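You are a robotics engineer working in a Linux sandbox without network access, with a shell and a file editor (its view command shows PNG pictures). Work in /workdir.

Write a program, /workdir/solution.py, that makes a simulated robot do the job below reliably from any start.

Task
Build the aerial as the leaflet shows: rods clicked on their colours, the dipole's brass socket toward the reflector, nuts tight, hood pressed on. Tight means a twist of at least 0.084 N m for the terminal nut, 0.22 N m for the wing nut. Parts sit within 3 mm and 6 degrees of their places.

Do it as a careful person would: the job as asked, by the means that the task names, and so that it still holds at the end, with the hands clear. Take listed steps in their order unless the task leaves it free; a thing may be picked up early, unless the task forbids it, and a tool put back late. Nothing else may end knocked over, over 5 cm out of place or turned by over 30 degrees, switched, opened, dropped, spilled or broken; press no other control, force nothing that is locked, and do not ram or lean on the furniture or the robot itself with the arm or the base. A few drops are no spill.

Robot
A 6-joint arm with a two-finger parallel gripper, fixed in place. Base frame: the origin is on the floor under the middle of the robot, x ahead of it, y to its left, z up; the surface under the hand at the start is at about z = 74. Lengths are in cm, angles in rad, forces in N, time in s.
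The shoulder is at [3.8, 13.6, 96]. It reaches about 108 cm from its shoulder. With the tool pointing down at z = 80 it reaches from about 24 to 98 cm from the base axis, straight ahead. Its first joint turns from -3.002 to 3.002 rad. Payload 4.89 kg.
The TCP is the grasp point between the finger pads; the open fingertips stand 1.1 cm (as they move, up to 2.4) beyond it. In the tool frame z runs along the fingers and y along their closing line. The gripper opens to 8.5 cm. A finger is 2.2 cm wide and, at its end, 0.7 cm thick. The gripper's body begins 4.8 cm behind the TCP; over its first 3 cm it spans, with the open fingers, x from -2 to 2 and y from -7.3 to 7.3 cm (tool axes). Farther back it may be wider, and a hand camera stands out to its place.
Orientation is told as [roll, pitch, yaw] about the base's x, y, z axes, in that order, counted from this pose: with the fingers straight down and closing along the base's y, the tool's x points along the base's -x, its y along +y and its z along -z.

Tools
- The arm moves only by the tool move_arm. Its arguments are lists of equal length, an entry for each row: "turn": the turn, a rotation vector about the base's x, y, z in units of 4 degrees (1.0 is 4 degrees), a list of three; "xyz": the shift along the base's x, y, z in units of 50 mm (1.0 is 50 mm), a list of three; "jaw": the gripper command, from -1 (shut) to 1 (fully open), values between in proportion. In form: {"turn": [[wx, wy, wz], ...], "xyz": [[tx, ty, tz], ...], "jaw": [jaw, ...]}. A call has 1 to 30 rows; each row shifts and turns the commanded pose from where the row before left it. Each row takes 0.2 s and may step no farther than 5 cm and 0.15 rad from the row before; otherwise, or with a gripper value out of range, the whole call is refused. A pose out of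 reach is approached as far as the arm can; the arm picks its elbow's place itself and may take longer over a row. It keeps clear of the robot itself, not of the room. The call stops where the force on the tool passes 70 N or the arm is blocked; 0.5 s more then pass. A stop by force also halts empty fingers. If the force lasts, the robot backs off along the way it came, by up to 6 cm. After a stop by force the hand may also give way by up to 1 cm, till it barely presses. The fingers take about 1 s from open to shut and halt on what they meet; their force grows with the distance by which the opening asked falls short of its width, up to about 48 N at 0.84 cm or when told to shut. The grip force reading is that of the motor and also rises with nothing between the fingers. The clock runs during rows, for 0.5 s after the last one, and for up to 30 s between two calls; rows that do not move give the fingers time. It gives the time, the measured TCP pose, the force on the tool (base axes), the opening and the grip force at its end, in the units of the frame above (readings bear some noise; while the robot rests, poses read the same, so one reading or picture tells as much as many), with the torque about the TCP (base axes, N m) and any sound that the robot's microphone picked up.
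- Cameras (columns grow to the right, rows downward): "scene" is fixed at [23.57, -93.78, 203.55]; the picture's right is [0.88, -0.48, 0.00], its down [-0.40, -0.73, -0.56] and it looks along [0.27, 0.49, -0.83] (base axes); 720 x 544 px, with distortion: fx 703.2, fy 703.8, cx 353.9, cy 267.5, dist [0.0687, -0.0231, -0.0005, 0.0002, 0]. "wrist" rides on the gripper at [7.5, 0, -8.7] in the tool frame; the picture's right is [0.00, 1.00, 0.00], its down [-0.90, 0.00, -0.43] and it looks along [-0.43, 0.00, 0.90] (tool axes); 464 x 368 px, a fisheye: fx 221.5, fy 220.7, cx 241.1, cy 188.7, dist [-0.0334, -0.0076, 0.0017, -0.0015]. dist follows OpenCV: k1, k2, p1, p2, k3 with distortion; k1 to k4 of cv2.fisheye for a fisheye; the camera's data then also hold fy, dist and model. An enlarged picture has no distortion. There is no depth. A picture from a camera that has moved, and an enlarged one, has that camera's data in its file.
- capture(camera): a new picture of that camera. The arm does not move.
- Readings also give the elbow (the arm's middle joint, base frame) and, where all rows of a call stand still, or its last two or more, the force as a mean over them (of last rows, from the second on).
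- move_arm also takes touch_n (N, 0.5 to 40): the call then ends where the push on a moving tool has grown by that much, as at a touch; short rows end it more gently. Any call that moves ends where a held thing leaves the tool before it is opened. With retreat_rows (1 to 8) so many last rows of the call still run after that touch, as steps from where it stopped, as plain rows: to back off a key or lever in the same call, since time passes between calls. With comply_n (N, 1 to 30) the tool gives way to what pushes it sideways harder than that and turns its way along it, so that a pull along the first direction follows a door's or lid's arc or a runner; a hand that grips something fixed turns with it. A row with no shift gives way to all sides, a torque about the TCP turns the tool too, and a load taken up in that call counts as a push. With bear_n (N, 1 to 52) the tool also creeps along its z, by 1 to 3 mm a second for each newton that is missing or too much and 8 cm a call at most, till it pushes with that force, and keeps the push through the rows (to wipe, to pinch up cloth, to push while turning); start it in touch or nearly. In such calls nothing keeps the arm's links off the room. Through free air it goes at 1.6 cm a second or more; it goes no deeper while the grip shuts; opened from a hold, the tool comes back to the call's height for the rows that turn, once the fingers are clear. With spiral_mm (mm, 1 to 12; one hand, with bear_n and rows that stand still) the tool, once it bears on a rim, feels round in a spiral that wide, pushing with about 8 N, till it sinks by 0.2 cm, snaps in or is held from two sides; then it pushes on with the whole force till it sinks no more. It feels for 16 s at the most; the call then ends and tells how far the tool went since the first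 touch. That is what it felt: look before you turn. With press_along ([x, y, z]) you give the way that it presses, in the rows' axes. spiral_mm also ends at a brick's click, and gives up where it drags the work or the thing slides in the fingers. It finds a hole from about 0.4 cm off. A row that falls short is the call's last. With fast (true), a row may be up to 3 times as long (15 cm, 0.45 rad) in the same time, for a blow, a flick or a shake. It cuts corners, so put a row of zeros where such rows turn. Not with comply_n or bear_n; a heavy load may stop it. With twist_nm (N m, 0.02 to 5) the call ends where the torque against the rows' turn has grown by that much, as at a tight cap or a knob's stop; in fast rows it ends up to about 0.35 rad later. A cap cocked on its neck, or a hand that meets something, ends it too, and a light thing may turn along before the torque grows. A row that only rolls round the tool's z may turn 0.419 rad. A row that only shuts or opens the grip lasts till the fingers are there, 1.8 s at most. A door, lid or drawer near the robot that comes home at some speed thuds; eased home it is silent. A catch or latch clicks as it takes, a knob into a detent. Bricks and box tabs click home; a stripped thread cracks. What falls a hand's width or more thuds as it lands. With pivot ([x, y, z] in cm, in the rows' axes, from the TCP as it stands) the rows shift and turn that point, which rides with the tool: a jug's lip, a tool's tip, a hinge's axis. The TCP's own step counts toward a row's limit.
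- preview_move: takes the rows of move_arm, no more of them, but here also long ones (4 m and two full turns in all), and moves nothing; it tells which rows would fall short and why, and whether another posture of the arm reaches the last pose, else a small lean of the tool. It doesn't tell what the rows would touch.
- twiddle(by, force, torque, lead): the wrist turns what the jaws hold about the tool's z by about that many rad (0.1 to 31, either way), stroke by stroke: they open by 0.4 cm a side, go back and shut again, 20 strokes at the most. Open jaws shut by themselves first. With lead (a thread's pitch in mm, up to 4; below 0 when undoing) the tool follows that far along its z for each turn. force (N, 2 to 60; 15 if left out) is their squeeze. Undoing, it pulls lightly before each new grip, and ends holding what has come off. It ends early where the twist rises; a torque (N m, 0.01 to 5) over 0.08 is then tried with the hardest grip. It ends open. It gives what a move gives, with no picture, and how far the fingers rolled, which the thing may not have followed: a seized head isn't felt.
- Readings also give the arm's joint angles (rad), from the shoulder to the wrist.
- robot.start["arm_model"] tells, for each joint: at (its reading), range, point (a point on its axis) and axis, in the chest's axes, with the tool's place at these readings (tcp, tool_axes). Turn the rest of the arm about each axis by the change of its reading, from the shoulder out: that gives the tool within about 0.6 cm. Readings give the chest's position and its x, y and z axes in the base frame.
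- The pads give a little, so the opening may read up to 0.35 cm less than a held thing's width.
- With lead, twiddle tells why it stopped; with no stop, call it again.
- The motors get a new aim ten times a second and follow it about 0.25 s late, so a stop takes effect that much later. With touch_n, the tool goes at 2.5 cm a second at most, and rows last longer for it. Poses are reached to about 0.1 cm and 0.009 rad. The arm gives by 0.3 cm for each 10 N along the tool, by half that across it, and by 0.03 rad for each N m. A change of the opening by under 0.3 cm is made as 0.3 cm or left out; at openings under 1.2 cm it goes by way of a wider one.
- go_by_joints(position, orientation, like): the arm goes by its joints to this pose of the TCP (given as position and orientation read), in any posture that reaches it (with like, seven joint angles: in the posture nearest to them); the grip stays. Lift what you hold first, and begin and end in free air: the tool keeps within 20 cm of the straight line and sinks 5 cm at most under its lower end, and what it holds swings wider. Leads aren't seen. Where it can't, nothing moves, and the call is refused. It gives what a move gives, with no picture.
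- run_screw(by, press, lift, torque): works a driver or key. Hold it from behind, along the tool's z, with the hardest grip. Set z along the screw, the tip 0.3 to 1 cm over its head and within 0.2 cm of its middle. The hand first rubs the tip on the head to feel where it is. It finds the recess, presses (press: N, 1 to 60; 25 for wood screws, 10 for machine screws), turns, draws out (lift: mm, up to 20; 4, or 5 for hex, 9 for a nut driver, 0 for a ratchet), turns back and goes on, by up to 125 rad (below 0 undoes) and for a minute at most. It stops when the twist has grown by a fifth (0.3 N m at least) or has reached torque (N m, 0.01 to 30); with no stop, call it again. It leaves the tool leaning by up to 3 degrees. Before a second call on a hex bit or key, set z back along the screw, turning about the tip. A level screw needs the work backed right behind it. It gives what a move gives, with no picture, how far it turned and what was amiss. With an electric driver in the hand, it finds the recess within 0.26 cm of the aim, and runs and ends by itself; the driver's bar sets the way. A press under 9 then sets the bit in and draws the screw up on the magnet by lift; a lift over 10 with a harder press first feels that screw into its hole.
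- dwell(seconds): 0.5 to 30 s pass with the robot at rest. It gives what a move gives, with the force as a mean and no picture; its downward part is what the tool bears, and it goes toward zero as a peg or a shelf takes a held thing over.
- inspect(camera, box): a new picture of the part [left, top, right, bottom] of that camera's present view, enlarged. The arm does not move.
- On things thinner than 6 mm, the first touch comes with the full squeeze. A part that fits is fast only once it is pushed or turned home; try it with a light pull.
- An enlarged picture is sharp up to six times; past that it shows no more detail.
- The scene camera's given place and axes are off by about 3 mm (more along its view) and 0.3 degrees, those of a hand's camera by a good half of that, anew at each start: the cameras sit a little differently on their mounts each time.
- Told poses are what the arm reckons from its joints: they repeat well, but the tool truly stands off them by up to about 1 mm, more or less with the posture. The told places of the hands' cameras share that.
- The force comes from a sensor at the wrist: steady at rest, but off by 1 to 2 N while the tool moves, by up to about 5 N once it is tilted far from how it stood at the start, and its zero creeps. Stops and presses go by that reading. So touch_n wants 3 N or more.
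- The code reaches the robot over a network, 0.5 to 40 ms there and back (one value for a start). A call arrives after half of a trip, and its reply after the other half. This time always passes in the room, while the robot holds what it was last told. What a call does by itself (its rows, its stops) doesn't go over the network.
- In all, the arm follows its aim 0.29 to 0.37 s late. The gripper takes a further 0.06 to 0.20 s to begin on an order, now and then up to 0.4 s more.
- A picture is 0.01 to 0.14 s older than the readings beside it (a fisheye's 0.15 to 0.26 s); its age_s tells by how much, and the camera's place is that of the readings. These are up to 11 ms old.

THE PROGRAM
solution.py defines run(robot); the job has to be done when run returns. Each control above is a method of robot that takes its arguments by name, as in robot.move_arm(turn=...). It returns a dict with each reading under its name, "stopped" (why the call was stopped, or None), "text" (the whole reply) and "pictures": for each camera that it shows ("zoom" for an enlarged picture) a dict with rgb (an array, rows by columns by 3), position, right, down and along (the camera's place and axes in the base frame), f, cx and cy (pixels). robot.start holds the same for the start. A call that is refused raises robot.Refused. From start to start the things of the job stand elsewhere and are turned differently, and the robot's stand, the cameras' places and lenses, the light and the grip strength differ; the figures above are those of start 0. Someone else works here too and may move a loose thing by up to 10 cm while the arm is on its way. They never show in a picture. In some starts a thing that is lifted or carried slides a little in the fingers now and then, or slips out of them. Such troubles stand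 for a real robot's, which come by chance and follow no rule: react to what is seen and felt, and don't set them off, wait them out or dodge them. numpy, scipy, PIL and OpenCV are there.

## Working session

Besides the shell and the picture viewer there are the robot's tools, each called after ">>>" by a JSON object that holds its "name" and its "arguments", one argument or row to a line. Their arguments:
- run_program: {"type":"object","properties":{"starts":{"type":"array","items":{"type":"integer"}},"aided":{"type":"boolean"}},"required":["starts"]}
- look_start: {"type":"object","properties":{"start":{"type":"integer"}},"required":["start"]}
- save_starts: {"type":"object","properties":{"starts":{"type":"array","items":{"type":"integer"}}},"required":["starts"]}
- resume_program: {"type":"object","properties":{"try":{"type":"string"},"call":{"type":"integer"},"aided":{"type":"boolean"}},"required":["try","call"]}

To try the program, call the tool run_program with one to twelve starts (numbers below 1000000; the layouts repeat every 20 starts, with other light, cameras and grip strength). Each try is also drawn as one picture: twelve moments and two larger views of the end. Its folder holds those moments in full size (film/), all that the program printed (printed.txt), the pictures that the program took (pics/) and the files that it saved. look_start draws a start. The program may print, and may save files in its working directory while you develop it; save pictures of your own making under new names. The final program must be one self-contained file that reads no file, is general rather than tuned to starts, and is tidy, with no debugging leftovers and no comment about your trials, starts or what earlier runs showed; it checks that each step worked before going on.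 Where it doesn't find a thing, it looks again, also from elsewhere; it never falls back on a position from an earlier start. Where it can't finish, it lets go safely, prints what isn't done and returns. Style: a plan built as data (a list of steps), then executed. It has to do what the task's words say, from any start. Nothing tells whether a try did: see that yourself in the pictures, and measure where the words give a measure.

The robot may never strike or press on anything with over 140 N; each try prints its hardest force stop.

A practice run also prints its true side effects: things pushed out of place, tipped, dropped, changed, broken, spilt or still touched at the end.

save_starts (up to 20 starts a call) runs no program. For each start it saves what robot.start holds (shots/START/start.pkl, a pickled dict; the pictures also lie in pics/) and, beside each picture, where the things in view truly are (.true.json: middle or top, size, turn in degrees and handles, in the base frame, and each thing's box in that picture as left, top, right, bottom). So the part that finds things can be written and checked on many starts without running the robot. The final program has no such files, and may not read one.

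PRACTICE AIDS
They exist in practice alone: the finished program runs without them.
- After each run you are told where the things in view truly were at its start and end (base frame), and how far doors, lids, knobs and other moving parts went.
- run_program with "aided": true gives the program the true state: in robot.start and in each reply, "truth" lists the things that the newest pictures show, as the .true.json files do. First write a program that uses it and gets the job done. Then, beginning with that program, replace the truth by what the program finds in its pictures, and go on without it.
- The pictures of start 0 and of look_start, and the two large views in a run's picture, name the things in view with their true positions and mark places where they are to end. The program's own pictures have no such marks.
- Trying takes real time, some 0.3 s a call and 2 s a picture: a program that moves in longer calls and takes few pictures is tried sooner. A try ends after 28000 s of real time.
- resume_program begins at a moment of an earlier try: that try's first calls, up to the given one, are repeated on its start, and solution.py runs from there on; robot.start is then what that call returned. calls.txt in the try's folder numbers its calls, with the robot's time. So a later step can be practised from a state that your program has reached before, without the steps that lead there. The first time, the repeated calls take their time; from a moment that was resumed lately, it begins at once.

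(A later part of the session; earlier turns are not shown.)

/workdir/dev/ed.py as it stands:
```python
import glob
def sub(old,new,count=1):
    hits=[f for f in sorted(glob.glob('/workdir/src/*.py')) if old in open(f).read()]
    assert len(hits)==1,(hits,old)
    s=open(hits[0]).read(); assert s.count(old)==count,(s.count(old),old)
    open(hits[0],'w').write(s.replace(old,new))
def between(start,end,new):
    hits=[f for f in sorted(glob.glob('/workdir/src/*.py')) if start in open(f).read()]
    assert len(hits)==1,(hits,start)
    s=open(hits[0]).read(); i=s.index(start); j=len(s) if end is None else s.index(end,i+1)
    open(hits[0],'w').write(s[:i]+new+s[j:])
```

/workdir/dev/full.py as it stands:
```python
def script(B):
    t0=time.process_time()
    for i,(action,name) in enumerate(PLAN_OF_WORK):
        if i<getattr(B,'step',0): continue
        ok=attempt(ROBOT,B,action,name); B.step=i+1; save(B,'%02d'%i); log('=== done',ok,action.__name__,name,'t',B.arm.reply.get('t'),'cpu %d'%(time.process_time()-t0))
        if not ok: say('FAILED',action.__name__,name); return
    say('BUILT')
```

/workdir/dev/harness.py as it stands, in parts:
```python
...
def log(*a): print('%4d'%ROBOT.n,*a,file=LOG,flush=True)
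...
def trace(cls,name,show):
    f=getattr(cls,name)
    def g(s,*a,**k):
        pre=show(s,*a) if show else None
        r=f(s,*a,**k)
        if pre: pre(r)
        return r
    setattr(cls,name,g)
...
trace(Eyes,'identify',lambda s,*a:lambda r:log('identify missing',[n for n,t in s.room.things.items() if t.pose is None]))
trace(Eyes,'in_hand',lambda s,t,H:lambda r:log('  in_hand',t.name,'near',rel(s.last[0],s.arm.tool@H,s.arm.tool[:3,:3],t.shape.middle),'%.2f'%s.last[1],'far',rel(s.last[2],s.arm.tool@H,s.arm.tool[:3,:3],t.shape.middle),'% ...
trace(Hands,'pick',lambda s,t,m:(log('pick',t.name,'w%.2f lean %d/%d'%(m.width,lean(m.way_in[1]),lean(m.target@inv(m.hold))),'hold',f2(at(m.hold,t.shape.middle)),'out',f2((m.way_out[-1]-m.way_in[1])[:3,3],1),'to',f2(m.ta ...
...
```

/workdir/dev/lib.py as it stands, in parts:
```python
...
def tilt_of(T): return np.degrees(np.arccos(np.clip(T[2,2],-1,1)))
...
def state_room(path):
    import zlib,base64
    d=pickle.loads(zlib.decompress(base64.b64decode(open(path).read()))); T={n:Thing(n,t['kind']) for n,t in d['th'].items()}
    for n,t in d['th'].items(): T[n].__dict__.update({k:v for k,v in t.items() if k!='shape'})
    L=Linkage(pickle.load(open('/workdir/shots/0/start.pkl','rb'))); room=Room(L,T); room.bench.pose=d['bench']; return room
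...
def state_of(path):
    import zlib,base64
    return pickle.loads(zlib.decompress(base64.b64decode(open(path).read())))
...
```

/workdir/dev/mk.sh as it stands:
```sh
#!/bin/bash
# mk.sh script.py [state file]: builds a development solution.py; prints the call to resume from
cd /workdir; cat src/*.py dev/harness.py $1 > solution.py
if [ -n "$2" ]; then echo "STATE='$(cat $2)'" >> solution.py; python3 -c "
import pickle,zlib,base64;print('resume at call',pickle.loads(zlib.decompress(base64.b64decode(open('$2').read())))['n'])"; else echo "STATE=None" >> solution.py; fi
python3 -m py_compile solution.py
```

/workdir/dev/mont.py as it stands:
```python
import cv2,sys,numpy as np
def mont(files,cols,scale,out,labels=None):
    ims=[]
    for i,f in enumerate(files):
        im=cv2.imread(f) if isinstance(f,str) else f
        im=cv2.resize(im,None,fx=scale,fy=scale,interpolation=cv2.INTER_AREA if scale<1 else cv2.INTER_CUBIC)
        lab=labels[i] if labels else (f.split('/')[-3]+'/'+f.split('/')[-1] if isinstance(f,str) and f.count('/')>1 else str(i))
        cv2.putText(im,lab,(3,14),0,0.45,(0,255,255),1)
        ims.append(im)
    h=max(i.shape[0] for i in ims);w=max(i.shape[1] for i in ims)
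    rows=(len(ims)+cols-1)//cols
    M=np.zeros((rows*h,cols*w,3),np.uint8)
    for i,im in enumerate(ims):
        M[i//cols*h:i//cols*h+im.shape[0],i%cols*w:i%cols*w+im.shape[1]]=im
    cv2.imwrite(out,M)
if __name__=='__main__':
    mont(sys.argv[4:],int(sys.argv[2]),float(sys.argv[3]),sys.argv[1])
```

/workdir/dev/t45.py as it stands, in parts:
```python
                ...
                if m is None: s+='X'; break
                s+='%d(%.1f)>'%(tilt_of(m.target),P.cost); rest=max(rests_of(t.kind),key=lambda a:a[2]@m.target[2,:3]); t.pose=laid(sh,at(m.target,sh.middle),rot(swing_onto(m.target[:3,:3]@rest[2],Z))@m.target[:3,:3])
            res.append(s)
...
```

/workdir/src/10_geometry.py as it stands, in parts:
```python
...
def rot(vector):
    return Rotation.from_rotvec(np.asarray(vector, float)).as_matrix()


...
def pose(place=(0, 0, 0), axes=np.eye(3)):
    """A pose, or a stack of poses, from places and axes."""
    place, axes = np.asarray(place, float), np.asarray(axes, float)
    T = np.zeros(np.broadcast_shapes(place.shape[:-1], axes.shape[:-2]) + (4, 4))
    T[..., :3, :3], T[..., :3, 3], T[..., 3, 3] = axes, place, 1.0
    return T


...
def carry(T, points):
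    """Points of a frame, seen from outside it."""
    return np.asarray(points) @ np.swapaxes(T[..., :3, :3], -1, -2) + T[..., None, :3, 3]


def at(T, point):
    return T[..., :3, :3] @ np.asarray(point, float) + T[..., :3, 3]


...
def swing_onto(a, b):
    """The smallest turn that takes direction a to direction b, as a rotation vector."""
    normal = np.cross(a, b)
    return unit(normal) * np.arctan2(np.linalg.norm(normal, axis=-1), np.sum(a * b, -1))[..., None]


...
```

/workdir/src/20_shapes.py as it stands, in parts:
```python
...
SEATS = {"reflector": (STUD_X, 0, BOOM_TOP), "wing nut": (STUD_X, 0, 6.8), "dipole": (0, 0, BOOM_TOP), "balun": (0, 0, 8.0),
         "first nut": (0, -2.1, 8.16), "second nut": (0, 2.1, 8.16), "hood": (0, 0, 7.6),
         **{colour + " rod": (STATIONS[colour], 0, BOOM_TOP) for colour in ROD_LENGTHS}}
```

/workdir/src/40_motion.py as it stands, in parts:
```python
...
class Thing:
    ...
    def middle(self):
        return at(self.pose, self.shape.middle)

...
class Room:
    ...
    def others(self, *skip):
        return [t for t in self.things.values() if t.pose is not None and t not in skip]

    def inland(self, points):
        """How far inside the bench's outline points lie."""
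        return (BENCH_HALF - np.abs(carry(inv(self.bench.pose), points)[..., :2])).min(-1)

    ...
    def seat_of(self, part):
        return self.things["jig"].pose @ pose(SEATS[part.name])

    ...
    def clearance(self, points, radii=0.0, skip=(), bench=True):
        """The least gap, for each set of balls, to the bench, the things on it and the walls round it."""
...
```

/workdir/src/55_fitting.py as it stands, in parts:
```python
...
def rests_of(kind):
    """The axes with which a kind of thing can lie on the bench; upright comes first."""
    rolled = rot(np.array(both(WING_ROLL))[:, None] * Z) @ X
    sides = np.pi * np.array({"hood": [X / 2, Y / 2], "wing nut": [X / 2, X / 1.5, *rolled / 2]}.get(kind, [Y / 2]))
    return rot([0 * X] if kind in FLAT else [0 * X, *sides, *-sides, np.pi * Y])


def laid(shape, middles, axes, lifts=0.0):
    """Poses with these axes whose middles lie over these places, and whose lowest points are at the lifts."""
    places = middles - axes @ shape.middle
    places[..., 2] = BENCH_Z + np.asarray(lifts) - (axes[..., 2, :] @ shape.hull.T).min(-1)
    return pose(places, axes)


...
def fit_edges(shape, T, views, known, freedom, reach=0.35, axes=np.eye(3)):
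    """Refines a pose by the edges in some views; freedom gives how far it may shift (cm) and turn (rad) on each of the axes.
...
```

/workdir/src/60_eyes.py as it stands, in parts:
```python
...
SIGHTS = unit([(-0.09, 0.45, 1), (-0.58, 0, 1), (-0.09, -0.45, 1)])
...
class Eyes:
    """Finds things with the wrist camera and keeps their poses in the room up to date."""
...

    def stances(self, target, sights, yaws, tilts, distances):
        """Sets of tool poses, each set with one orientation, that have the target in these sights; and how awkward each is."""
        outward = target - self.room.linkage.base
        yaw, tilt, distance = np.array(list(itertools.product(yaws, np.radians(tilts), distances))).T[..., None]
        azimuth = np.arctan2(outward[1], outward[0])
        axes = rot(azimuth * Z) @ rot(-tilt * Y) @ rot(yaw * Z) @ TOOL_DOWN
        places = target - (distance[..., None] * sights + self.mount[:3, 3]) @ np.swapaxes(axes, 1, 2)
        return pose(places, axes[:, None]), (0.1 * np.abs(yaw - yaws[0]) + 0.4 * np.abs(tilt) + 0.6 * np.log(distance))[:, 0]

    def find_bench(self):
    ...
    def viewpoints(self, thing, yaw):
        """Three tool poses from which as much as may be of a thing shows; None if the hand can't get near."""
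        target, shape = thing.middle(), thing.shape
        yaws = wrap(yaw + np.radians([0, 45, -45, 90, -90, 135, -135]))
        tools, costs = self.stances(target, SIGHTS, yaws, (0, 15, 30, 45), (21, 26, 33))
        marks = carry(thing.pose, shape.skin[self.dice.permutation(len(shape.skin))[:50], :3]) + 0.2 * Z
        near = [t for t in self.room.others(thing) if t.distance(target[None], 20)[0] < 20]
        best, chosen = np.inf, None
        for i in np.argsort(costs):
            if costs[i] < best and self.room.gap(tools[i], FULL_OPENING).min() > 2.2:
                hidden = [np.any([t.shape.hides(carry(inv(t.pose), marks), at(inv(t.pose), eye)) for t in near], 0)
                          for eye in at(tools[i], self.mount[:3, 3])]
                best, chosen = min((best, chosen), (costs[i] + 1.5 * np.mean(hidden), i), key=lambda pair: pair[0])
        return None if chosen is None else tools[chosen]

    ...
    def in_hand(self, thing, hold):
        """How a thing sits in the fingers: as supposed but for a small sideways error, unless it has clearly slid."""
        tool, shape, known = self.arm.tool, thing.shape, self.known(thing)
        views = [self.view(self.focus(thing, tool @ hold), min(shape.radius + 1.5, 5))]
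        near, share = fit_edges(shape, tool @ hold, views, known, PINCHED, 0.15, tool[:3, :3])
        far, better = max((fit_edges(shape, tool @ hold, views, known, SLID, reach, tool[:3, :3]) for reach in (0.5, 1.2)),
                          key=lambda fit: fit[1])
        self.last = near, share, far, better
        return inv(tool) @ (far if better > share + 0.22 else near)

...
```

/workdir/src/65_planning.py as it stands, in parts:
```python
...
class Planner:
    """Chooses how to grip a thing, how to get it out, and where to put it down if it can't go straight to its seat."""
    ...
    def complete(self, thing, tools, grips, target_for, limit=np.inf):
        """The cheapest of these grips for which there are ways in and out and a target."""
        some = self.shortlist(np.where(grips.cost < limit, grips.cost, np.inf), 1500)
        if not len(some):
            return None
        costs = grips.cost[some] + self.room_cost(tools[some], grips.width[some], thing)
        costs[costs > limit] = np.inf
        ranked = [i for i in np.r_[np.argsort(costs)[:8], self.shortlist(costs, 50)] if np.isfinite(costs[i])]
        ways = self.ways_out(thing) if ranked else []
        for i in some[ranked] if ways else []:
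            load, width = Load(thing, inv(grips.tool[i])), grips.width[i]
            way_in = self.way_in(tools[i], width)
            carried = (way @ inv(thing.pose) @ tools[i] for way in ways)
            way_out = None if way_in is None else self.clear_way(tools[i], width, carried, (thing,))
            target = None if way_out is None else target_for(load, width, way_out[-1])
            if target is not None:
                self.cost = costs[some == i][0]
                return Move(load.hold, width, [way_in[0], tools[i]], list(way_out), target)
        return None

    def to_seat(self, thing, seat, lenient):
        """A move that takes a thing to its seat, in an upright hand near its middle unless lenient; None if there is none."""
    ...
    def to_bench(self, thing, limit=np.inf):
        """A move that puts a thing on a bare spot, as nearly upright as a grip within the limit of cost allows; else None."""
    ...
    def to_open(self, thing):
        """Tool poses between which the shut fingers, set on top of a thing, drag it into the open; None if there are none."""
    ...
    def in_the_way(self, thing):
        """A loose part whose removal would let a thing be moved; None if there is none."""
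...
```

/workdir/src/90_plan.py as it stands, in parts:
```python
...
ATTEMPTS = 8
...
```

```bash
cd /workdir; ls runs/*/state_00.txt | sed 's/.*runs.//; s/.state.*//' | awk -F start '{l=$2%20; a[l]=$0} END{for(k in a) print k,a[k]}' | sort -n | tr '\n' ';'; cat > dev/t49.py <<'E'
# moved parts: can they be seen and moved?
exec(open('/workdir/dev/lib.py').read())
dice=np.random.default_rng(int(os.environ.get('SEED',0)))
for run in sys.argv[1:]:
    path='runs/%s/state_00.txt'%run; room=state_room(path); d=state_of(path); E=Eyes.__new__(Eyes); E.__dict__.update(d['e'],room=room); bad=[]; n=0
    parts=[t for t in room.others() if t.name in SEATS]
    far=sorted(parts,key=lambda t:-abs(np.arctan2(t.middle()[1],t.middle()[0]-6)))[:3]+sorted(parts,key=lambda t:-np.hypot(t.middle()[1],t.middle()[0]-6))[:2]+sorted(parts,key=lambda t:np.hypot(t.middle()[1],t.middle()[0]-6))[:2]
    for t in far:
        T0=t.pose
        for k in range(3):
            for _ in range(50):
                a=dice.uniform(-np.pi,np.pi); rest=max(rests_of(t.kind),key=lambda r:r[2]@T0[2,:3])
                T=laid(t.shape,at(T0,t.shape.middle)+dice.uniform(6,10)*np.array([np.cos(a),np.sin(a),0]),rot(dice.uniform(-.5,.5)*Z)@rot(swing_onto(T0[:3,:3]@rest[2],Z))@T0[:3,:3])
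                o=carry(T,t.shape.outline)
                if room.inland(at(T,t.shape.middle)[None])[0]>2 and room.clearance(o,0.,(t,),bench=False)>1: break
            else: continue
            t.pose=T; n+=1; P=Planner(room); m=t.middle(); r=np.hypot(m[1],m[0]-6)
            if E.viewpoints(t,0) is None: bad.append((t.name,'unseen',m.round(0).tolist(),round(r)))
            elif P.to_seat(t,room.seat_of(t),False) is None and P.to_bench(t) is None and P.in_the_way(t) is None: bad.append((t.name,'ungripped',m.round(0).tolist(),round(r),round(tilt_of(T)),'drag',P.to_open(t) is not None))
        t.pose=T0
    print(run,n,bad,flush=True)
E
```

```text
0 044_start80;1 039_start61;2 037_start62;3 037_start63;4 039_start64;5 039_start65;6 037_start66;7 039_start67;8 039_start68;9 037_start69;10 039_start70;11 042_start71;12 042_start72;13 042_start73;14 044_start74;15 042_start75;16 044_start76;17 044_start77;18 044_start78;19 044_start79;
```

```bash
cd /workdir; (timeout 560 python3 dev/t49.py 042_start76 044_start74 044_start80 039_start61 037_start62 037_start63 039_start64 039_start65 037_start66 039_start67 > tmp/a.txt 2>&1 &); timeout 560 python3 dev/t49.py 039_start68 037_start69 039_start70 042_start71 042_start72 042_start73 042_start75 044_start77 044_start78 044_start79 > tmp/b.txt 2>&1; sleep 15; cat tmp/a.txt tmp/b.txt
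```

```text
042_start76 21 [('wing nut', 'unseen', [-0.0, -70.0, 75.0], 70)]
044_start74 18 []
044_start80 21 []
039_start61 21 []
037_start62 21 []
037_start63 21 [('wing nut', 'ungripped', [98.0, -34.0, 75.0], 98, 90, 'drag', False)]
039_start64 21 []
039_start65 21 []
037_start66 21 []
039_start67 21 []
039_start68 21 []
037_start69 21 []
039_start70 21 []
042_start71 21 []
042_start72 20 [('wing nut', 'ungripped', [77.0, -64.0, 75.0], 95, 90, 'drag', False)]
042_start73 21 []
042_start75 20 [('blue rod', 'unseen', [30.0, 5.0, 75.0], 25)]
044_start77 21 []
044_start78 21 []
044_start79 21 [('wing nut', 'ungripped', [60.0, -55.0, 75.0], 77, 90, 'drag', True)]
```

```bash
cd /workdir; cat > tmp/e.py <<'E'
import sys; sys.path.insert(0,'/workdir/dev')
from ed import *
sub('''    def stances(self, target, sights, yaws, tilts, distances):''','''    def stances(self, target, sights, yaws, tilts, distances, banks=(0,)):''')
sub('''        yaw, tilt, distance = np.array(list(itertools.product(yaws, np.radians(tilts), distances))).T[..., None]
''','''        choices = itertools.product(yaws, np.radians(tilts), np.radians(banks), distances)
        yaw, tilt, bank, distance = np.array(list(choices)).T[..., None]
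''')
sub('''rot(azimuth * Z) @ rot(-tilt * Y) @ rot(yaw * Z)''','''rot(azimuth * Z) @ rot(bank * X - tilt * Y) @ rot(yaw * Z)''')
sub('''        return pose(places, axes[:, None]), (0.1 * np.abs(yaw - yaws[0]) + 0.4 * np.abs(tilt) + 0.6 * np.log(distance))[:, 0]
''','''        costs = 0.1 * np.abs(yaw - yaws[0]) + 0.4 * np.abs(tilt) + 2 * np.abs(bank) + 0.6 * np.log(distance)
        return pose(places, axes[:, None]), costs[:, 0]
''')
sub('''self.stances(target, SIGHTS, yaws, (0, 15, 30, 45), (21, 26, 33))''','''self.stances(target, SIGHTS, yaws, (0, 15, 30, 45, -25), (21, 26, 33), (0, 25, -25))''')
E
python3 tmp/e.py; timeout 250 python3 dev/t49.py 042_start76 042_start75; sed -n '1,22p' runs/044_start78/log.txt | cut -c1-200; grep -B6 -A8 "slipped" runs/044_start74/log.txt | cut -c1-200
```

```text
042_start76 21 []
042_start75 21 []
  21 identify missing []
  57 study wing nut True [59.4 -40.2 74.7] tilt 90 lift 0.00 
  66 study first nut True [75.8 -40.5 74.7] tilt 91 lift 0.07 
  75 study second nut True [46.3 -70.5 74.6] tilt 90 lift 0.00 
  75 === done True find jig t 98.1 cpu 31
  84 study red rod True [64.3 -1.8 75.0] tilt 89 lift 0.00 
  84 pick red rod w2.52 lean 39/50 hold [0.95 0.00 2.31] out [0.0 -0.0 3.0] to [57.6 42.0 75.2] tilt 0
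  91 SETBACK the fingers did not close on the red rod as they should op [3.49, 1.55, 3.49, 3.49]
 100 study red rod False [67.3 -7.1 75.0] tilt 90 lift 0.00 
 109 study red rod True [67.3 -7.1 75.0] tilt 89 lift 0.00 
 109 pick red rod w2.52 lean 0/0 hold [1.03 0.00 1.65] out [-0.0 -0.0 3.0] to [81.6 23.9 75.0] tilt 89
 115   gripped 2.56
 117   in_hand red rod near [0.01 -0.05 -0.00][0.0 0.0 -0.0] 0.43 far [0.08 -0.05 -0.09][-0.0 3.5 0.0] 0.52 
 119     move_arm {'touch_n': 3} 8 p [82.37 23.77 76.68] F [0.0 0.1 0.9] M [-0.04 0.00 0.00] op 2.56 stopped in row 8: touch 
 131 study yellow rod True [45.0 10.4 75.5] tilt 179 lift 0.00 
 131 pick yellow rod w2.52 lean 39/50 hold [-0.15 0.00 2.47] out [-0.0 0.0 3.0] to [69.2 36.1 75.0] tilt 89
 137   gripped 2.56
 139   in_hand yellow rod near [-0.05 -0.08 -0.00][0.0 0.1 -0.0] 0.50 far [0.05 -0.09 -0.15][0.0 1.1 -0.0] 0.62 ERR [-0.01 -0.05 -0.07] tilt 90/90
 141     move_arm {'touch_n': 3} 8 p [67.57 36.63 76.40] F [2.9 0.1 -0.3] M [-0.14 -0.06 -0.09] op 2.56  
 152 study blue rod True [43.9 0.2 75.0] tilt 89 lift 0.00 ERR [-0.13 -0.01 0.01] tilt 90/90
 152 pick blue rod w2.52 lean 44/45 hold [1.10 0.00 2.35] out [0.0 0.0 3.0] to [54.7 42.0 75.2] tilt 0
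 158   gripped 2.56
 757 === done True click_on yellow rod t 1134.1 cpu 104
 757 === done True make_room green rod t 1134.1 cpu 104
 766 study green rod True [37.4 75.2 75.1] tilt 87 lift 0.00 ERR [0.05 -0.14 0.09] tilt 88/90
 766 pick green rod w2.52 lean 42/45 hold [1.10 0.00 2.35] out [-0.0 0.0 3.0] to [23.9 53.6 75.2] tilt 0
 772   gripped 2.56
 773     move_arm {} 24 p [35.42 73.24 88.28] F [-2.0 0.0 -0.5] M [0.07 -0.25 -0.11] op 1.57 stopped in row 5: the held thing left the tool heard: thud
 774 SETBACK the green rod slipped out of the fingers op [2.56, 2.56, 1.57, 1.57]
 795 identify missing []
 804 study green rod True [36.4 72.5 75.5] tilt 104 lift 0.15 ERR [0.02 -0.11 0.11] tilt 105/108
 804 pick green rod w2.52 lean 14/0 hold [-1.03 -0.00 1.95] out [0.0 0.0 3.0] to [23.8 53.3 75.0] tilt 89
 810   gripped 2.56
 812   in_hand green rod near [0.09 -0.07 0.00][-0.0 0.0 -0.0] 0.50 far [-0.05 -0.05 0.24][0.0 2.8 -0.0] 0.56 ERR [0.00 -0.14 0.02] tilt 90/93
 814     move_arm {'touch_n': 3} 8 p [23.57 52.69 77.15] F [0.0 0.5 1.4] M [-0.04 -0.04 0.00] op 2.56 stopped in row 8: touch 
 826 study green rod True [23.9 53.6 75.0] tilt 89 lift 0.00 ERR [0.08 -0.05 0.00] tilt 90/90
 826 pick green rod w2.52 lean 49/39 hold [-1.08 -0.00 2.17] out [0.0 -0.0 3.0] to [23.9 53.6 75.2] tilt 0
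--
 888   in_hand blue rod near [0.01 -0.06 -0.00][0.0 -0.0 -0.0] 0.33 far [-0.00 -0.06 -0.23][-0.0 2.5 -0.0] 0.50 ERR [0.06 -0.07 -0.02] tilt 0/0
 890     move_arm {'touch_n': 3} 8 p [19.42 61.89 76.50] F [1.7 -2.2 2.7] M [0.38 0.06 -0.22] op 2.56 stopped in row 8: touch 
 902 study blue rod True [17.8 60.1 75.5] tilt 0 lift -0.00 ERR [0.06 -0.11 0.00] tilt 0/0
 902 pick blue rod w2.00 lean 0/0 hold [-0.00 -0.00 2.52] out [0.0 0.0 3.0] to [70.6 23.1 80.0] tilt 0
 908   gripped 2.0
 909     move_arm {} 26 p [21.07 59.78 93.91] F [-0.3 0.0 1.4] M [0.00 -0.04 -0.01] op 1.12 stopped in row 5: the held thing left the tool heard: thud
 910 SETBACK the blue rod slipped out of the fingers op [2.0, 2.0, 1.12, 1.12]
 931 identify missing []
 940 study blue rod True [19.0 62.9 75.0] tilt 89 lift -0.00 ERR [0.07 -0.07 -0.00] tilt 90/90
 940 pick blue rod w2.52 lean 49/40 hold [-1.08 0.00 2.17] out [0.0 0.0 3.0] to [17.5 60.0 75.2] tilt 0
 946   gripped 2.56
 948   in_hand blue rod near [-0.06 -0.07 -0.00][0.0 -0.0 -0.0] 0.66 far [0.01 -0.07 -0.10][0.0 0.2 -0.0] 0.76 ERR [0.15 -0.05 -0.06] tilt 0/1
 950     move_arm {'touch_n': 3} 8 p [15.89 58.45 76.54] F [-0.9 2.4 0.8] M [-0.27 -0.06 -0.26] op 2.56 stopped in row 8: touch 
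 962 study blue rod True [17.5 59.9 75.5] tilt 0 lift 0.00 ERR [-0.02 -0.09 0.00] tilt 0/0
 962 pick blue rod w2.00 lean 0/0 hold [-0.00 -0.00 2.52] out [0.0 0.0 3.0] to [70.6 23.1 80.0] tilt 0
```

```bash
cd /workdir; cat > tmp/e.py <<'E'
import sys; sys.path.insert(0,'/workdir/dev')
from ed import *
sub('''        self.last = near, share, far, better
''','')
sub('''                self.cost = costs[some == i][0]
''','')
s=open('dev/harness.py').read()
s=s.replace("trace(Eyes,'in_hand',lambda s,t,H:lambda r:log(","FITS=[]\n_fit=fit_edges\ndef fit_edges(*a):\n    r=_fit(*a); FITS[:]=FITS[-2:]+[r]; Eyes.last=(*FITS[0],*max(FITS[-2:],key=lambda f:f[1])); return r\ntrace(Eyes,'in_hand',lambda s,t,H:lambda r:log(")
open('dev/harness.py','w').write(s)
s=open('dev/t45.py').read().replace("'%d(%.1f)>'%(tilt_of(m.target),P.cost)","'%d>'%tilt_of(m.target)"); open('dev/t45.py','w').write(s)
s=open('dev/full.py').read().replace("    t0=time.process_time()","    global ATTEMPTS; ATTEMPTS=5; t0=time.process_time()"); open('dev/full.py','w').write(s)
E
python3 tmp/e.py; grep -n "fit_edges(.*=" src/*.py | grep -v "= fit_edges\|= max\|def " | head; dev/mk.sh dev/full.py
```

```text
(no output)
```

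>>> {"name": "run_program", "arguments": {
  "starts": [76,81,82,83,84,85,86,87,88,89,90,96],
  "aided": true
}}

```text
start 76: the program ran to its end; ended at 1119 s after 731 calls; force stops 0; side effects: none; picture: runs/045_start76/film.png
truly, at the start (base frame, cm): 
truly, at the end (base frame, cm): reflector bar middle [63.0, -37.8, 79.8], turned 45.0 degrees; wing nut middle [63.0, -37.8, 81.7], turned 18.0 degrees; folded dipole middle [57.8, -43.0, 81.0], turned -135.0 degrees; weather hood middle [57.5, -43.3, 83.1], turned 45.0 degrees; director rod middle [52.9, -47.9, 80.3], turned -135.0 degrees; director rod middle [84.5, -33.6, 75.5], turned 75.0 degrees; director rod middle [65.7, -10.5, 75.5], turned 136.0 degrees; director rod middle [82.5, -1.9, 75.5], turned -134.0 degrees; director rod middle [38.1, -38.1, 75.5], turned -45.0 degrees; long batten middle [76.2, -19.9, 75.2], turned -149.0 degrees; leaflet middle [72.8, -69.1, 87.3], turned -134.0 degrees
 221 SETBACK the wing nut has moved op [None, 4.72, 4.72, None]
screw_on, wing nut: the wing nut has moved
 731 SETBACK there is no free way op [2.57, 2.57, 3.67, 3.67]
click_on, orange rod: there is no free way
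 731 SETBACK there is no free way op [2.57, 2.57, 3.67, 3.67]
click_on, orange rod: there is no free way
 731 SETBACK there is no free way op [2.57, 2.57, 3.67, 3.67]
click_on, orange rod: there is no free way
 731 SETBACK there is no free way op [2.57, 2.57, 3.67, 3.67]
click_on, orange rod: there is no free way
 731 SETBACK there is no free way op [2.57, 2.57, 3.67, 3.67]
click_on, orange rod: there is no free way
 731 FAILED click_on orange rod

start 81: the program ran to its end; ended at 1630 s after 817 calls; force stops 0; side effects: wj hood is still touched; picture: runs/045_start81/film.png
truly, at the start (base frame, cm): reflector bar middle [56.2, 22.6, 75.0], turned 34.0 degrees; balun board middle [41.8, 13.5, 74.6], turned 137.0 degrees; wing nut middle [82.6, -4.4, 74.7], turned -1.0 degrees; folded dipole middle [83.2, 12.7, 76.1], turned -136.0 degrees; terminal nut middle [38.7, 8.8, 74.6], turned -73.0 degrees; terminal nut middle [58.8, -1.4, 74.6], turned 3.0 degrees; weather hood middle [66.3, -17.2, 75.9], turned -45.0 degrees; director rod middle [32.4, 52.3, 75.0], turned 99.0 degrees; director rod middle [7.3, 65.4, 75.0], turned 107.0 degrees; director rod middle [36.4, 18.6, 75.0], turned 152.0 degrees; director rod middle [4.6, 53.9, 75.0], turned -142.0 degrees; director rod middle [24.7, 32.4, 75.0], turned -71.0 degrees; leaflet middle [66.8, 51.1, 87.3], turned -41.0 degrees; short batten middle [62.1, 5.5, 75.2], turned -45.0 degrees
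truly, at the end (base frame, cm): reflector bar middle [30.8, 41.8, 79.8], turned 135.0 degrees; balun board middle [36.3, 36.3, 82.7], turned 135.0 degrees; wing nut middle [30.8, 41.8, 81.7], turned 98.0 degrees; folded dipole middle [35.9, 36.6, 81.0], turned -45.0 degrees; terminal nut middle [34.8, 34.8, 83.1], turned -167.0 degrees; weather hood middle [35.7, 36.2, 85.4], turned 136.0 degrees; director rod middle [32.4, 52.3, 75.0], turned 99.0 degrees; director rod middle [7.3, 65.4, 75.0], turned 107.0 degrees; director rod middle [-2.8, 50.8, 75.0], turned -135.0 degrees; director rod middle [4.6, 53.9, 75.0], turned -142.0 degrees; director rod middle [28.6, 65.3, 75.0], turned 105.0 degrees; long batten middle [13.9, 53.1, 75.2], turned -37.0 degrees; leaflet middle [66.8, 51.1, 87.3], turned -41.0 degrees; short batten middle [62.1, 5.5, 75.2], turned -45.0 degrees
 160 SETBACK the wing nut slipped out of the fingers op [3.72, 3.72, 2.56, 2.84]
screw_on, wing nut: the wing nut slipped out of the fingers
 203 SETBACK the wing nut slipped out of the fingers op [None, 4.72, 3.72, 3.32]
screw_on, wing nut: the wing nut slipped out of the fingers
 645 SETBACK the hood slipped out of the fingers op [4.2, 4.2, 3.64, 3.64]
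click_on, hood: the hood slipped out of the fingers
 700 SETBACK the hood does not go onto its seat op [4.2, 4.2, 4.2, 4.2]
click_on, hood: the hood does not go onto its seat
 739 SETBACK the hood does not go onto its seat op [4.2, 4.2, 4.2, 4.2]
click_on, hood: the hood does not go onto its seat
 778 SETBACK the hood does not go onto its seat op [4.2, 4.2, 4.2, 4.2]
click_on, hood: the hood does not go onto its seat
 817 SETBACK the hood does not go onto its seat op [4.2, 4.2, 4.2, 4.2]
click_on, hood: the hood does not go onto its seat
 817 FAILED click_on hood

start 82: the simulator could not run this start; take another

start 83: the simulator could not run this start; take another

start 84: the simulator could not run this start; take another

start 85: the program ran to its end; ended at 21 s after 18 calls; force stops 0; side effects: none; picture: runs/045_start85/film.png
truly, at the start (base frame, cm): reflector bar middle [69.0, 24.5, 75.6], turned -67.0 degrees; balun board middle [59.0, 6.6, 74.6], turned 42.0 degrees; wing nut middle [72.7, 0.1, 74.7], turned -92.0 degrees; folded dipole middle [81.5, -12.7, 76.3], turned 96.0 degrees; terminal nut middle [61.0, -9.5, 74.6], turned 165.0 degrees; terminal nut middle [55.6, -2.6, 74.6], turned -134.0 degrees; weather hood middle [77.2, -32.5, 75.4], turned 118.0 degrees; director rod middle [59.9, 35.7, 75.0], turned -113.0 degrees; director rod middle [53.3, 51.2, 75.0], turned -21.0 degrees; director rod middle [86.4, 19.8, 75.0], turned 173.0 degrees; director rod middle [78.8, 53.9, 75.0], turned -62.0 degrees; director rod middle [68.6, 67.8, 75.0], turned 88.0 degrees; narrow board middle [68.3, -21.8, 74.4], turned -90.0 degrees
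truly, at the end (base frame, cm): reflector bar middle [69.0, 24.5, 75.6], turned -67.0 degrees; balun board middle [59.0, 6.6, 74.6], turned 42.0 degrees; wing nut middle [72.7, 0.1, 74.7], turned -92.0 degrees; folded dipole middle [81.5, -12.7, 76.3], turned 96.0 degrees; terminal nut middle [61.0, -9.5, 74.6], turned 165.0 degrees; terminal nut middle [55.6, -2.6, 74.6], turned -134.0 degrees; weather hood middle [77.2, -32.5, 75.4], turned 118.0 degrees; director rod middle [59.9, 35.7, 75.0], turned -113.0 degrees; director rod middle [53.3, 51.2, 75.0], turned -21.0 degrees; director rod middle [86.4, 19.8, 75.0], turned 173.0 degrees; director rod middle [78.8, 53.9, 75.0], turned -62.0 degrees; director rod middle [68.6, 67.8, 75.0], turned 88.0 degrees
   6 SETBACK the bench is not to be seen op [8.5, None, 8.5, None]
find, jig: the bench is not to be seen
  12 SETBACK the arm does not reach there op [8.5, None, 8.5, 8.5]
find, jig: the arm does not reach there
  14 SETBACK the arm does not reach there op [8.5, 8.5, 8.5, 8.5]
find, jig: the arm does not reach there
  16 SETBACK the arm does not reach there op [8.5, 8.5, 8.5, 8.5]
find, jig: the arm does not reach there
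  18 SETBACK the arm does not reach there op [8.5, 8.5, 8.5, 8.5]
find, jig: the arm does not reach there
  18 FAILED find jig

start 86: the program ran to its end; ended at 1326 s after 829 calls; force stops 0; side effects: none; picture: runs/045_start86/film.png
truly, at the start (base frame, cm): reflector bar middle [59.6, -38.6, 75.9], turned 71.0 degrees; balun board middle [46.4, -60.9, 74.6], turned -74.0 degrees; wing nut middle [48.0, -47.3, 74.7], turned 178.0 degrees; folded dipole middle [45.7, -19.2, 76.1], turned 152.0 degrees; terminal nut middle [70.0, -55.1, 75.4], turned -37.0 degrees; terminal nut middle [39.8, -40.5, 74.6], turned 95.0 degrees; weather hood middle [72.4, -64.8, 75.4], turned 9.0 degrees; director rod middle [49.0, 2.6, 75.0], turned -53.0 degrees; director rod middle [48.8, 37.1, 75.0], turned 60.0 degrees; director rod middle [67.4, 12.5, 75.0], turned 124.0 degrees; director rod middle [72.3, 2.5, 75.0], turned 125.0 degrees; director rod middle [58.0, 28.1, 76.7], turned -85.0 degrees
truly, at the end (base frame, cm): reflector bar middle [61.3, 7.9, 79.8], turned 90.0 degrees; wing nut middle [61.3, 7.8, 81.7], turned -112.0 degrees; folded dipole middle [61.3, 0.5, 81.0], turned -90.0 degrees; weather hood middle [61.3, 0.0, 83.1], turned 90.0 degrees; director rod middle [61.3, -6.5, 80.3], turned -91.0 degrees; director rod middle [61.3, -12.0, 80.3], turned 90.0 degrees; director rod middle [61.3, -17.5, 80.3], turned -90.0 degrees; director rod middle [61.3, -23.0, 80.3], turned -90.0 degrees; director rod middle [61.3, -28.5, 80.3], turned -90.0 degrees; short batten middle [62.1, -39.5, 75.2], turned -114.0 degrees; narrow board middle [61.5, -52.8, 74.4], turned -90.0 degrees; leaflet middle [91.7, -13.9, 87.3], turned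 -93.0 degrees
 109 SETBACK the yellow rod has moved op [None, 3.51, 3.51, None]
make_room, reflector: the yellow rod has moved
 829 BUILT

start 87: the simulator could not run this start; take another

start 88: the program ran to its end; ended at 1423 s after 865 calls; force stops 0; side effects: none; picture: runs/045_start88/film.png
truly, at the start (base frame, cm): reflector bar middle [69.6, -50.8, 75.0], turned 57.0 degrees; balun board middle [54.3, -62.5, 75.1], turned 130.0 degrees; wing nut middle [61.0, -62.0, 74.7], turned 50.0 degrees; folded dipole middle [45.1, -18.7, 76.1], turned 145.0 degrees; terminal nut middle [35.9, -43.4, 74.6], turned -121.0 degrees; terminal nut middle [37.5, -48.7, 74.6], turned 175.0 degrees; weather hood middle [37.2, -65.7, 75.4], turned -15.0 degrees; director rod middle [68.6, -4.2, 75.0], turned 21.0 degrees; director rod middle [50.3, 35.0, 75.0], turned 121.0 degrees; director rod middle [58.5, 20.9, 75.0], turned 48.0 degrees; director rod middle [47.0, 2.2, 75.0], turned 91.0 degrees; director rod middle [42.4, 21.7, 75.0], turned -131.0 degrees; short batten middle [52.8, -45.0, 75.2], turned -90.0 degrees; narrow board middle [56.3, -57.9, 74.4], turned -83.0 degrees
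truly, at the end (base frame, cm): reflector bar middle [56.3, 2.9, 79.8], turned 90.0 degrees; wing nut middle [56.3, 2.8, 81.7], turned 68.0 degrees; folded dipole middle [56.3, -4.5, 81.0], turned -90.0 degrees; weather hood middle [56.3, -5.0, 83.1], turned 90.0 degrees; director rod middle [56.3, -11.5, 80.3], turned 90.0 degrees; director rod middle [56.3, -17.0, 80.3], turned -90.0 degrees; director rod middle [56.3, -22.5, 80.3], turned 90.0 degrees; director rod middle [56.3, -28.0, 80.3], turned -90.0 degrees; director rod middle [56.3, -33.5, 80.3], turned 90.0 degrees; short batten middle [52.8, -45.0, 75.2], turned -90.0 degrees; narrow board middle [56.3, -57.9, 74.4], turned -83.0 degrees; leaflet middle [88.1, -11.3, 87.3], turned -90.0 degrees
 204 SETBACK the fingers did not close on the wing nut as they should op [4.72, 2.59, 4.67, 4.67]
screw_on, wing nut: the fingers did not close on the wing nut as they should
 865 BUILT

start 89: the program ran to its end; ended at 1430 s after 886 calls; force stops 0; side effects: none; picture: runs/045_start89/film.png
truly, at the start (base frame, cm): reflector bar middle [72.1, -20.4, 75.0], turned 118.0 degrees; balun board middle [75.0, -32.6, 74.6], turned 165.0 degrees; wing nut middle [54.9, -32.7, 74.7], turned -26.0 degrees; folded dipole middle [56.7, -45.4, 76.4], turned 120.0 degrees; terminal nut middle [81.7, -37.4, 74.6], turned 139.0 degrees; terminal nut middle [68.7, -58.3, 74.6], turned -47.0 degrees; weather hood middle [74.0, -60.1, 75.4], turned 180.0 degrees; director rod middle [63.5, 11.0, 75.0], turned -84.0 degrees; director rod middle [63.2, 37.1, 75.0], turned -55.0 degrees; director rod middle [77.2, 25.3, 75.0], turned -18.0 degrees; director rod middle [71.8, -2.3, 75.0],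 turned 65.0 degrees; director rod middle [61.8, 27.3, 75.0], turned 162.0 degrees; long batten middle [70.6, 26.4, 75.2], turned -90.0 degrees
truly, at the end (base frame, cm): reflector bar middle [66.3, 7.8, 79.8], turned 90.0 degrees; wing nut middle [66.3, 7.8, 81.7], turned 68.0 degrees; folded dipole middle [66.3, 0.5, 81.0], turned -91.0 degrees; weather hood middle [66.3, 0.0, 83.1], turned -90.0 degrees; director rod middle [66.3, -6.5, 80.3], turned 89.0 degrees; director rod middle [66.3, -12.0, 80.3], turned 90.0 degrees; director rod middle [66.3, -17.5, 80.3], turned 90.0 degrees; director rod middle [66.3, -23.0, 80.3], turned -90.0 degrees; director rod middle [66.3, -28.5, 80.3], turned -90.0 degrees; short batten middle [64.8, -40.8, 75.2], turned -93.0 degrees; narrow board middle [63.3, -51.9, 74.4], turned -90.0 degrees; leaflet middle [97.2, -5.8, 87.3], turned -83.0 degrees
 886 BUILT

start 90: the program ran to its end; ended at 1479 s after 873 calls; force stops 0; side effects: none; picture: runs/045_start90/film.png
truly, at the start (base frame, cm): reflector bar middle [70.2, -53.8, 75.0], turned 177.0 degrees; balun board middle [64.3, -26.0, 74.6], turned 159.0 degrees; wing nut middle [35.7, -24.4, 74.7], turned -30.0 degrees; folded dipole middle [47.1, -45.4, 76.8], turned -91.0 degrees; terminal nut middle [46.1, -27.4, 74.6], turned -110.0 degrees; terminal nut middle [48.9, -22.4, 74.6], turned -17.0 degrees; weather hood middle [68.8, -13.8, 75.4], turned 132.0 degrees; director rod middle [46.2, 5.1, 75.0], turned 0.0 degrees; director rod middle [68.7, 22.0, 75.0], turned 146.0 degrees; director rod middle [64.6, 1.1, 75.0], turned 149.0 degrees; director rod middle [58.7, 38.6, 75.0], turned -82.0 degrees; director rod middle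 [37.4, 0.8, 75.0], turned 170.0 degrees; long batten middle [61.5, 21.8, 75.2], turned -105.0 degrees
truly, at the end (base frame, cm): reflector bar middle [56.3, 7.8, 79.8], turned -90.0 degrees; wing nut middle [56.3, 7.8, 81.7], turned 58.0 degrees; folded dipole middle [56.3, 0.5, 81.0], turned -90.0 degrees; weather hood middle [56.3, 0.0, 83.1], turned 90.0 degrees; director rod middle [56.3, -6.5, 80.3], turned 90.0 degrees; director rod middle [56.3, -12.0, 80.3], turned -90.0 degrees; director rod middle [56.3, -17.5, 80.3], turned -90.0 degrees; director rod middle [56.3, -23.0, 80.3], turned 90.0 degrees; director rod middle [56.3, -28.5, 80.3], turned -90.0 degrees; short batten middle [50.9, -39.0, 75.2], turned -89.0 degrees; narrow board middle [53.3, -51.8, 74.4], turned -90.0 degrees; leaflet middle [89.6, -6.2, 87.3], turned -90.0 degrees
 873 BUILT

start 96: the program ran to its end; ended at 1006 s after 647 calls; force stops 0; side effects: none; picture: runs/045_start96/film.png
truly, at the start (base frame, cm): 
truly, at the end (base frame, cm): 
 159 SETBACK the reflector slipped out of the fingers op [2.57, 2.51, 1.55, 1.55]
lay_on, reflector: the reflector slipped out of the fingers
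 241 SETBACK the reflector slipped out of the fingers op [2.57, 2.57, 1.61, 1.61]
lay_on, reflector: the reflector slipped out of the fingers
 393 SETBACK the reflector won't stand up op [0.81, 0.81, 1.89, 1.89]
lay_on, reflector: the reflector won't stand up
 523 SETBACK the reflector won't stand up op [0.81, 0.81, 1.89, 1.89]
lay_on, reflector: the reflector won't stand up
 647 SETBACK the reflector slipped out of the fingers op [1.83, 0.81, 0.0, 0.0]
lay_on, reflector: the reflector slipped out of the fingers
 647 FAILED lay_on reflector
```

```bash
cd /workdir; ls runs/045_start85/pics; cat runs/045_start85/log.txt | cut -c1-220 | head -8; python3 - <<'E'
import cv2,glob,numpy as np
F=sorted(glob.glob('/workdir/runs/045_start85/pics/*.png'))
ims=[cv2.resize(cv2.imread(f),(480,363)) for f in F if 'scene' in f][:5]+[cv2.resize(cv2.imread(f),(480,363)) for f in F if 'wrist' in f][:1]
while len(ims)%3: ims.append(0*ims[0])
cv2.imwrite('/workdir/tmp/m1.png',np.vstack([np.hstack(ims[i:i+3]) for i in range(0,len(ims),3)]))
E
```

```text
000_scene.json
000_scene.png
000_wrist.json
000_wrist.png
002_scene.json
002_scene.png
004_scene.json
004_scene.png
006_scene.json
006_scene.png
008_scene.json
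008_scene.png
010_scene.json
010_scene.png
   6 SETBACK the bench is not to be seen op [8.5, None, 8.5, None]
  11     move_arm {} 5 p [29.01 -16.09 152.20] F [0.0 0.0 0.2] M [0.00 -0.01 0.00] op 8.5  out of reach, approached as far as the arm can: row 1 (row 1: joint 3 at its end (1 is at the shoulder); short by 1.4 cm and 0.0 
  12 SETBACK the arm does not reach there op [8.5, None, 8.5, 8.5]
  13     move_arm {} 5 p [28.88 -15.98 152.24] F [-0.4 -0.2 0.0] M [0.03 -0.07 -0.01] op 8.5  out of reach, approached as far as the arm can: row 1 (row 1: joint 3 at its end (1 is at the shoulder); short by 1.4 cm and 0
  14 SETBACK the arm does not reach there op [8.5, 8.5, 8.5, 8.5]
  15     move_arm {} 5 p [28.83 -16.00 152.22] F [-0.4 0.1 -0.1] M [-0.01 -0.05 -0.01] op 8.5  out of reach, approached as far as the arm can: row 1 (row 1: joint 3 at its end (1 is at the shoulder); short by 1.4 cm and 
  16 SETBACK the arm does not reach there op [8.5, 8.5, 8.5, 8.5]
  17     move_arm {} 5 p [28.82 -15.93 152.17] F [0.0 -0.5 0.0] M [0.04 -0.01 0.00] op 8.5  out of reach, approached as far as the arm can: row 1 (row 1: joint 3 at its end (1 is at the shoulder); short by 1.4 cm and 0.0
```

View /workdir/tmp/m1.png

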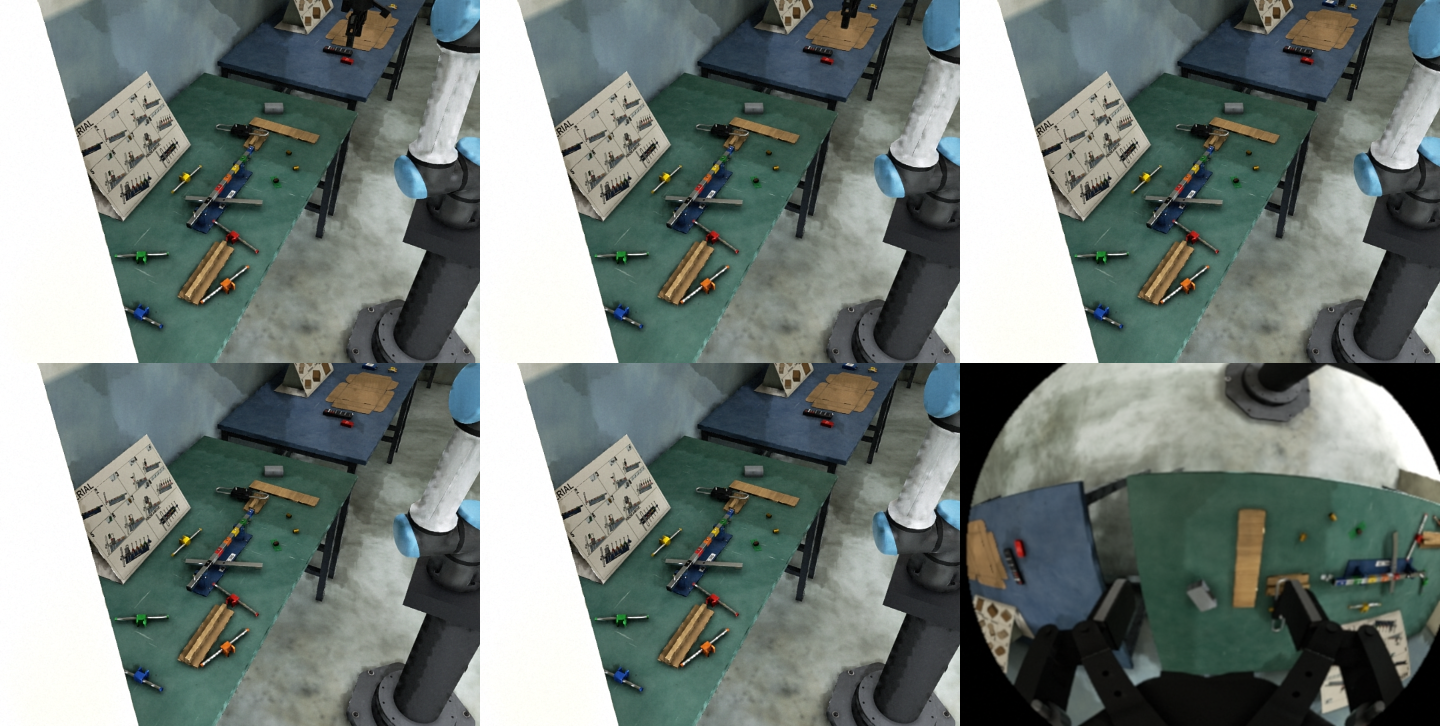

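>>> {"name": "save_starts", "arguments": {
  "starts": [85,100,101,102,103,104,105,106,107,108,109,110,111,112,113,114,115,116,117,118]
}}

```text
shots/85: start.pkl, pics/000_scene.true.json, pics/000_wrist.true.json
shots/100: start.pkl, pics/000_scene.true.json, pics/000_wrist.true.json
shots/101: start.pkl, pics/000_scene.true.json, pics/000_wrist.true.json
shots/102: start.pkl, pics/000_scene.true.json, pics/000_wrist.true.json
shots/103: start.pkl, pics/000_scene.true.json, pics/000_wrist.true.json
shots/104: start.pkl, pics/000_scene.true.json, pics/000_wrist.true.json
shots/105: start.pkl, pics/000_scene.true.json, pics/000_wrist.true.json
shots/106: start.pkl, pics/000_scene.true.json, pics/000_wrist.true.json
shots/107: start.pkl, pics/000_scene.true.json, pics/000_wrist.true.json
shots/108: start.pkl, pics/000_scene.true.json, pics/000_wrist.true.json
shots/109: start.pkl, pics/000_scene.true.json, pics/000_wrist.true.json
shots/110: start.pkl, pics/000_scene.true.json, pics/000_wrist.true.json
shots/111: start.pkl, 
shots/112: start.pkl, 
shots/113: start.pkl, 
shots/114: start.pkl, pics/000_scene.true.json, pics/000_wrist.true.json
shots/115: start.pkl, pics/000_scene.true.json, pics/000_wrist.true.json
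shots/116: start.pkl, 
shots/117: start.pkl, pics/000_scene.true.json, pics/000_wrist.true.json
shots/118: start.pkl, 
```

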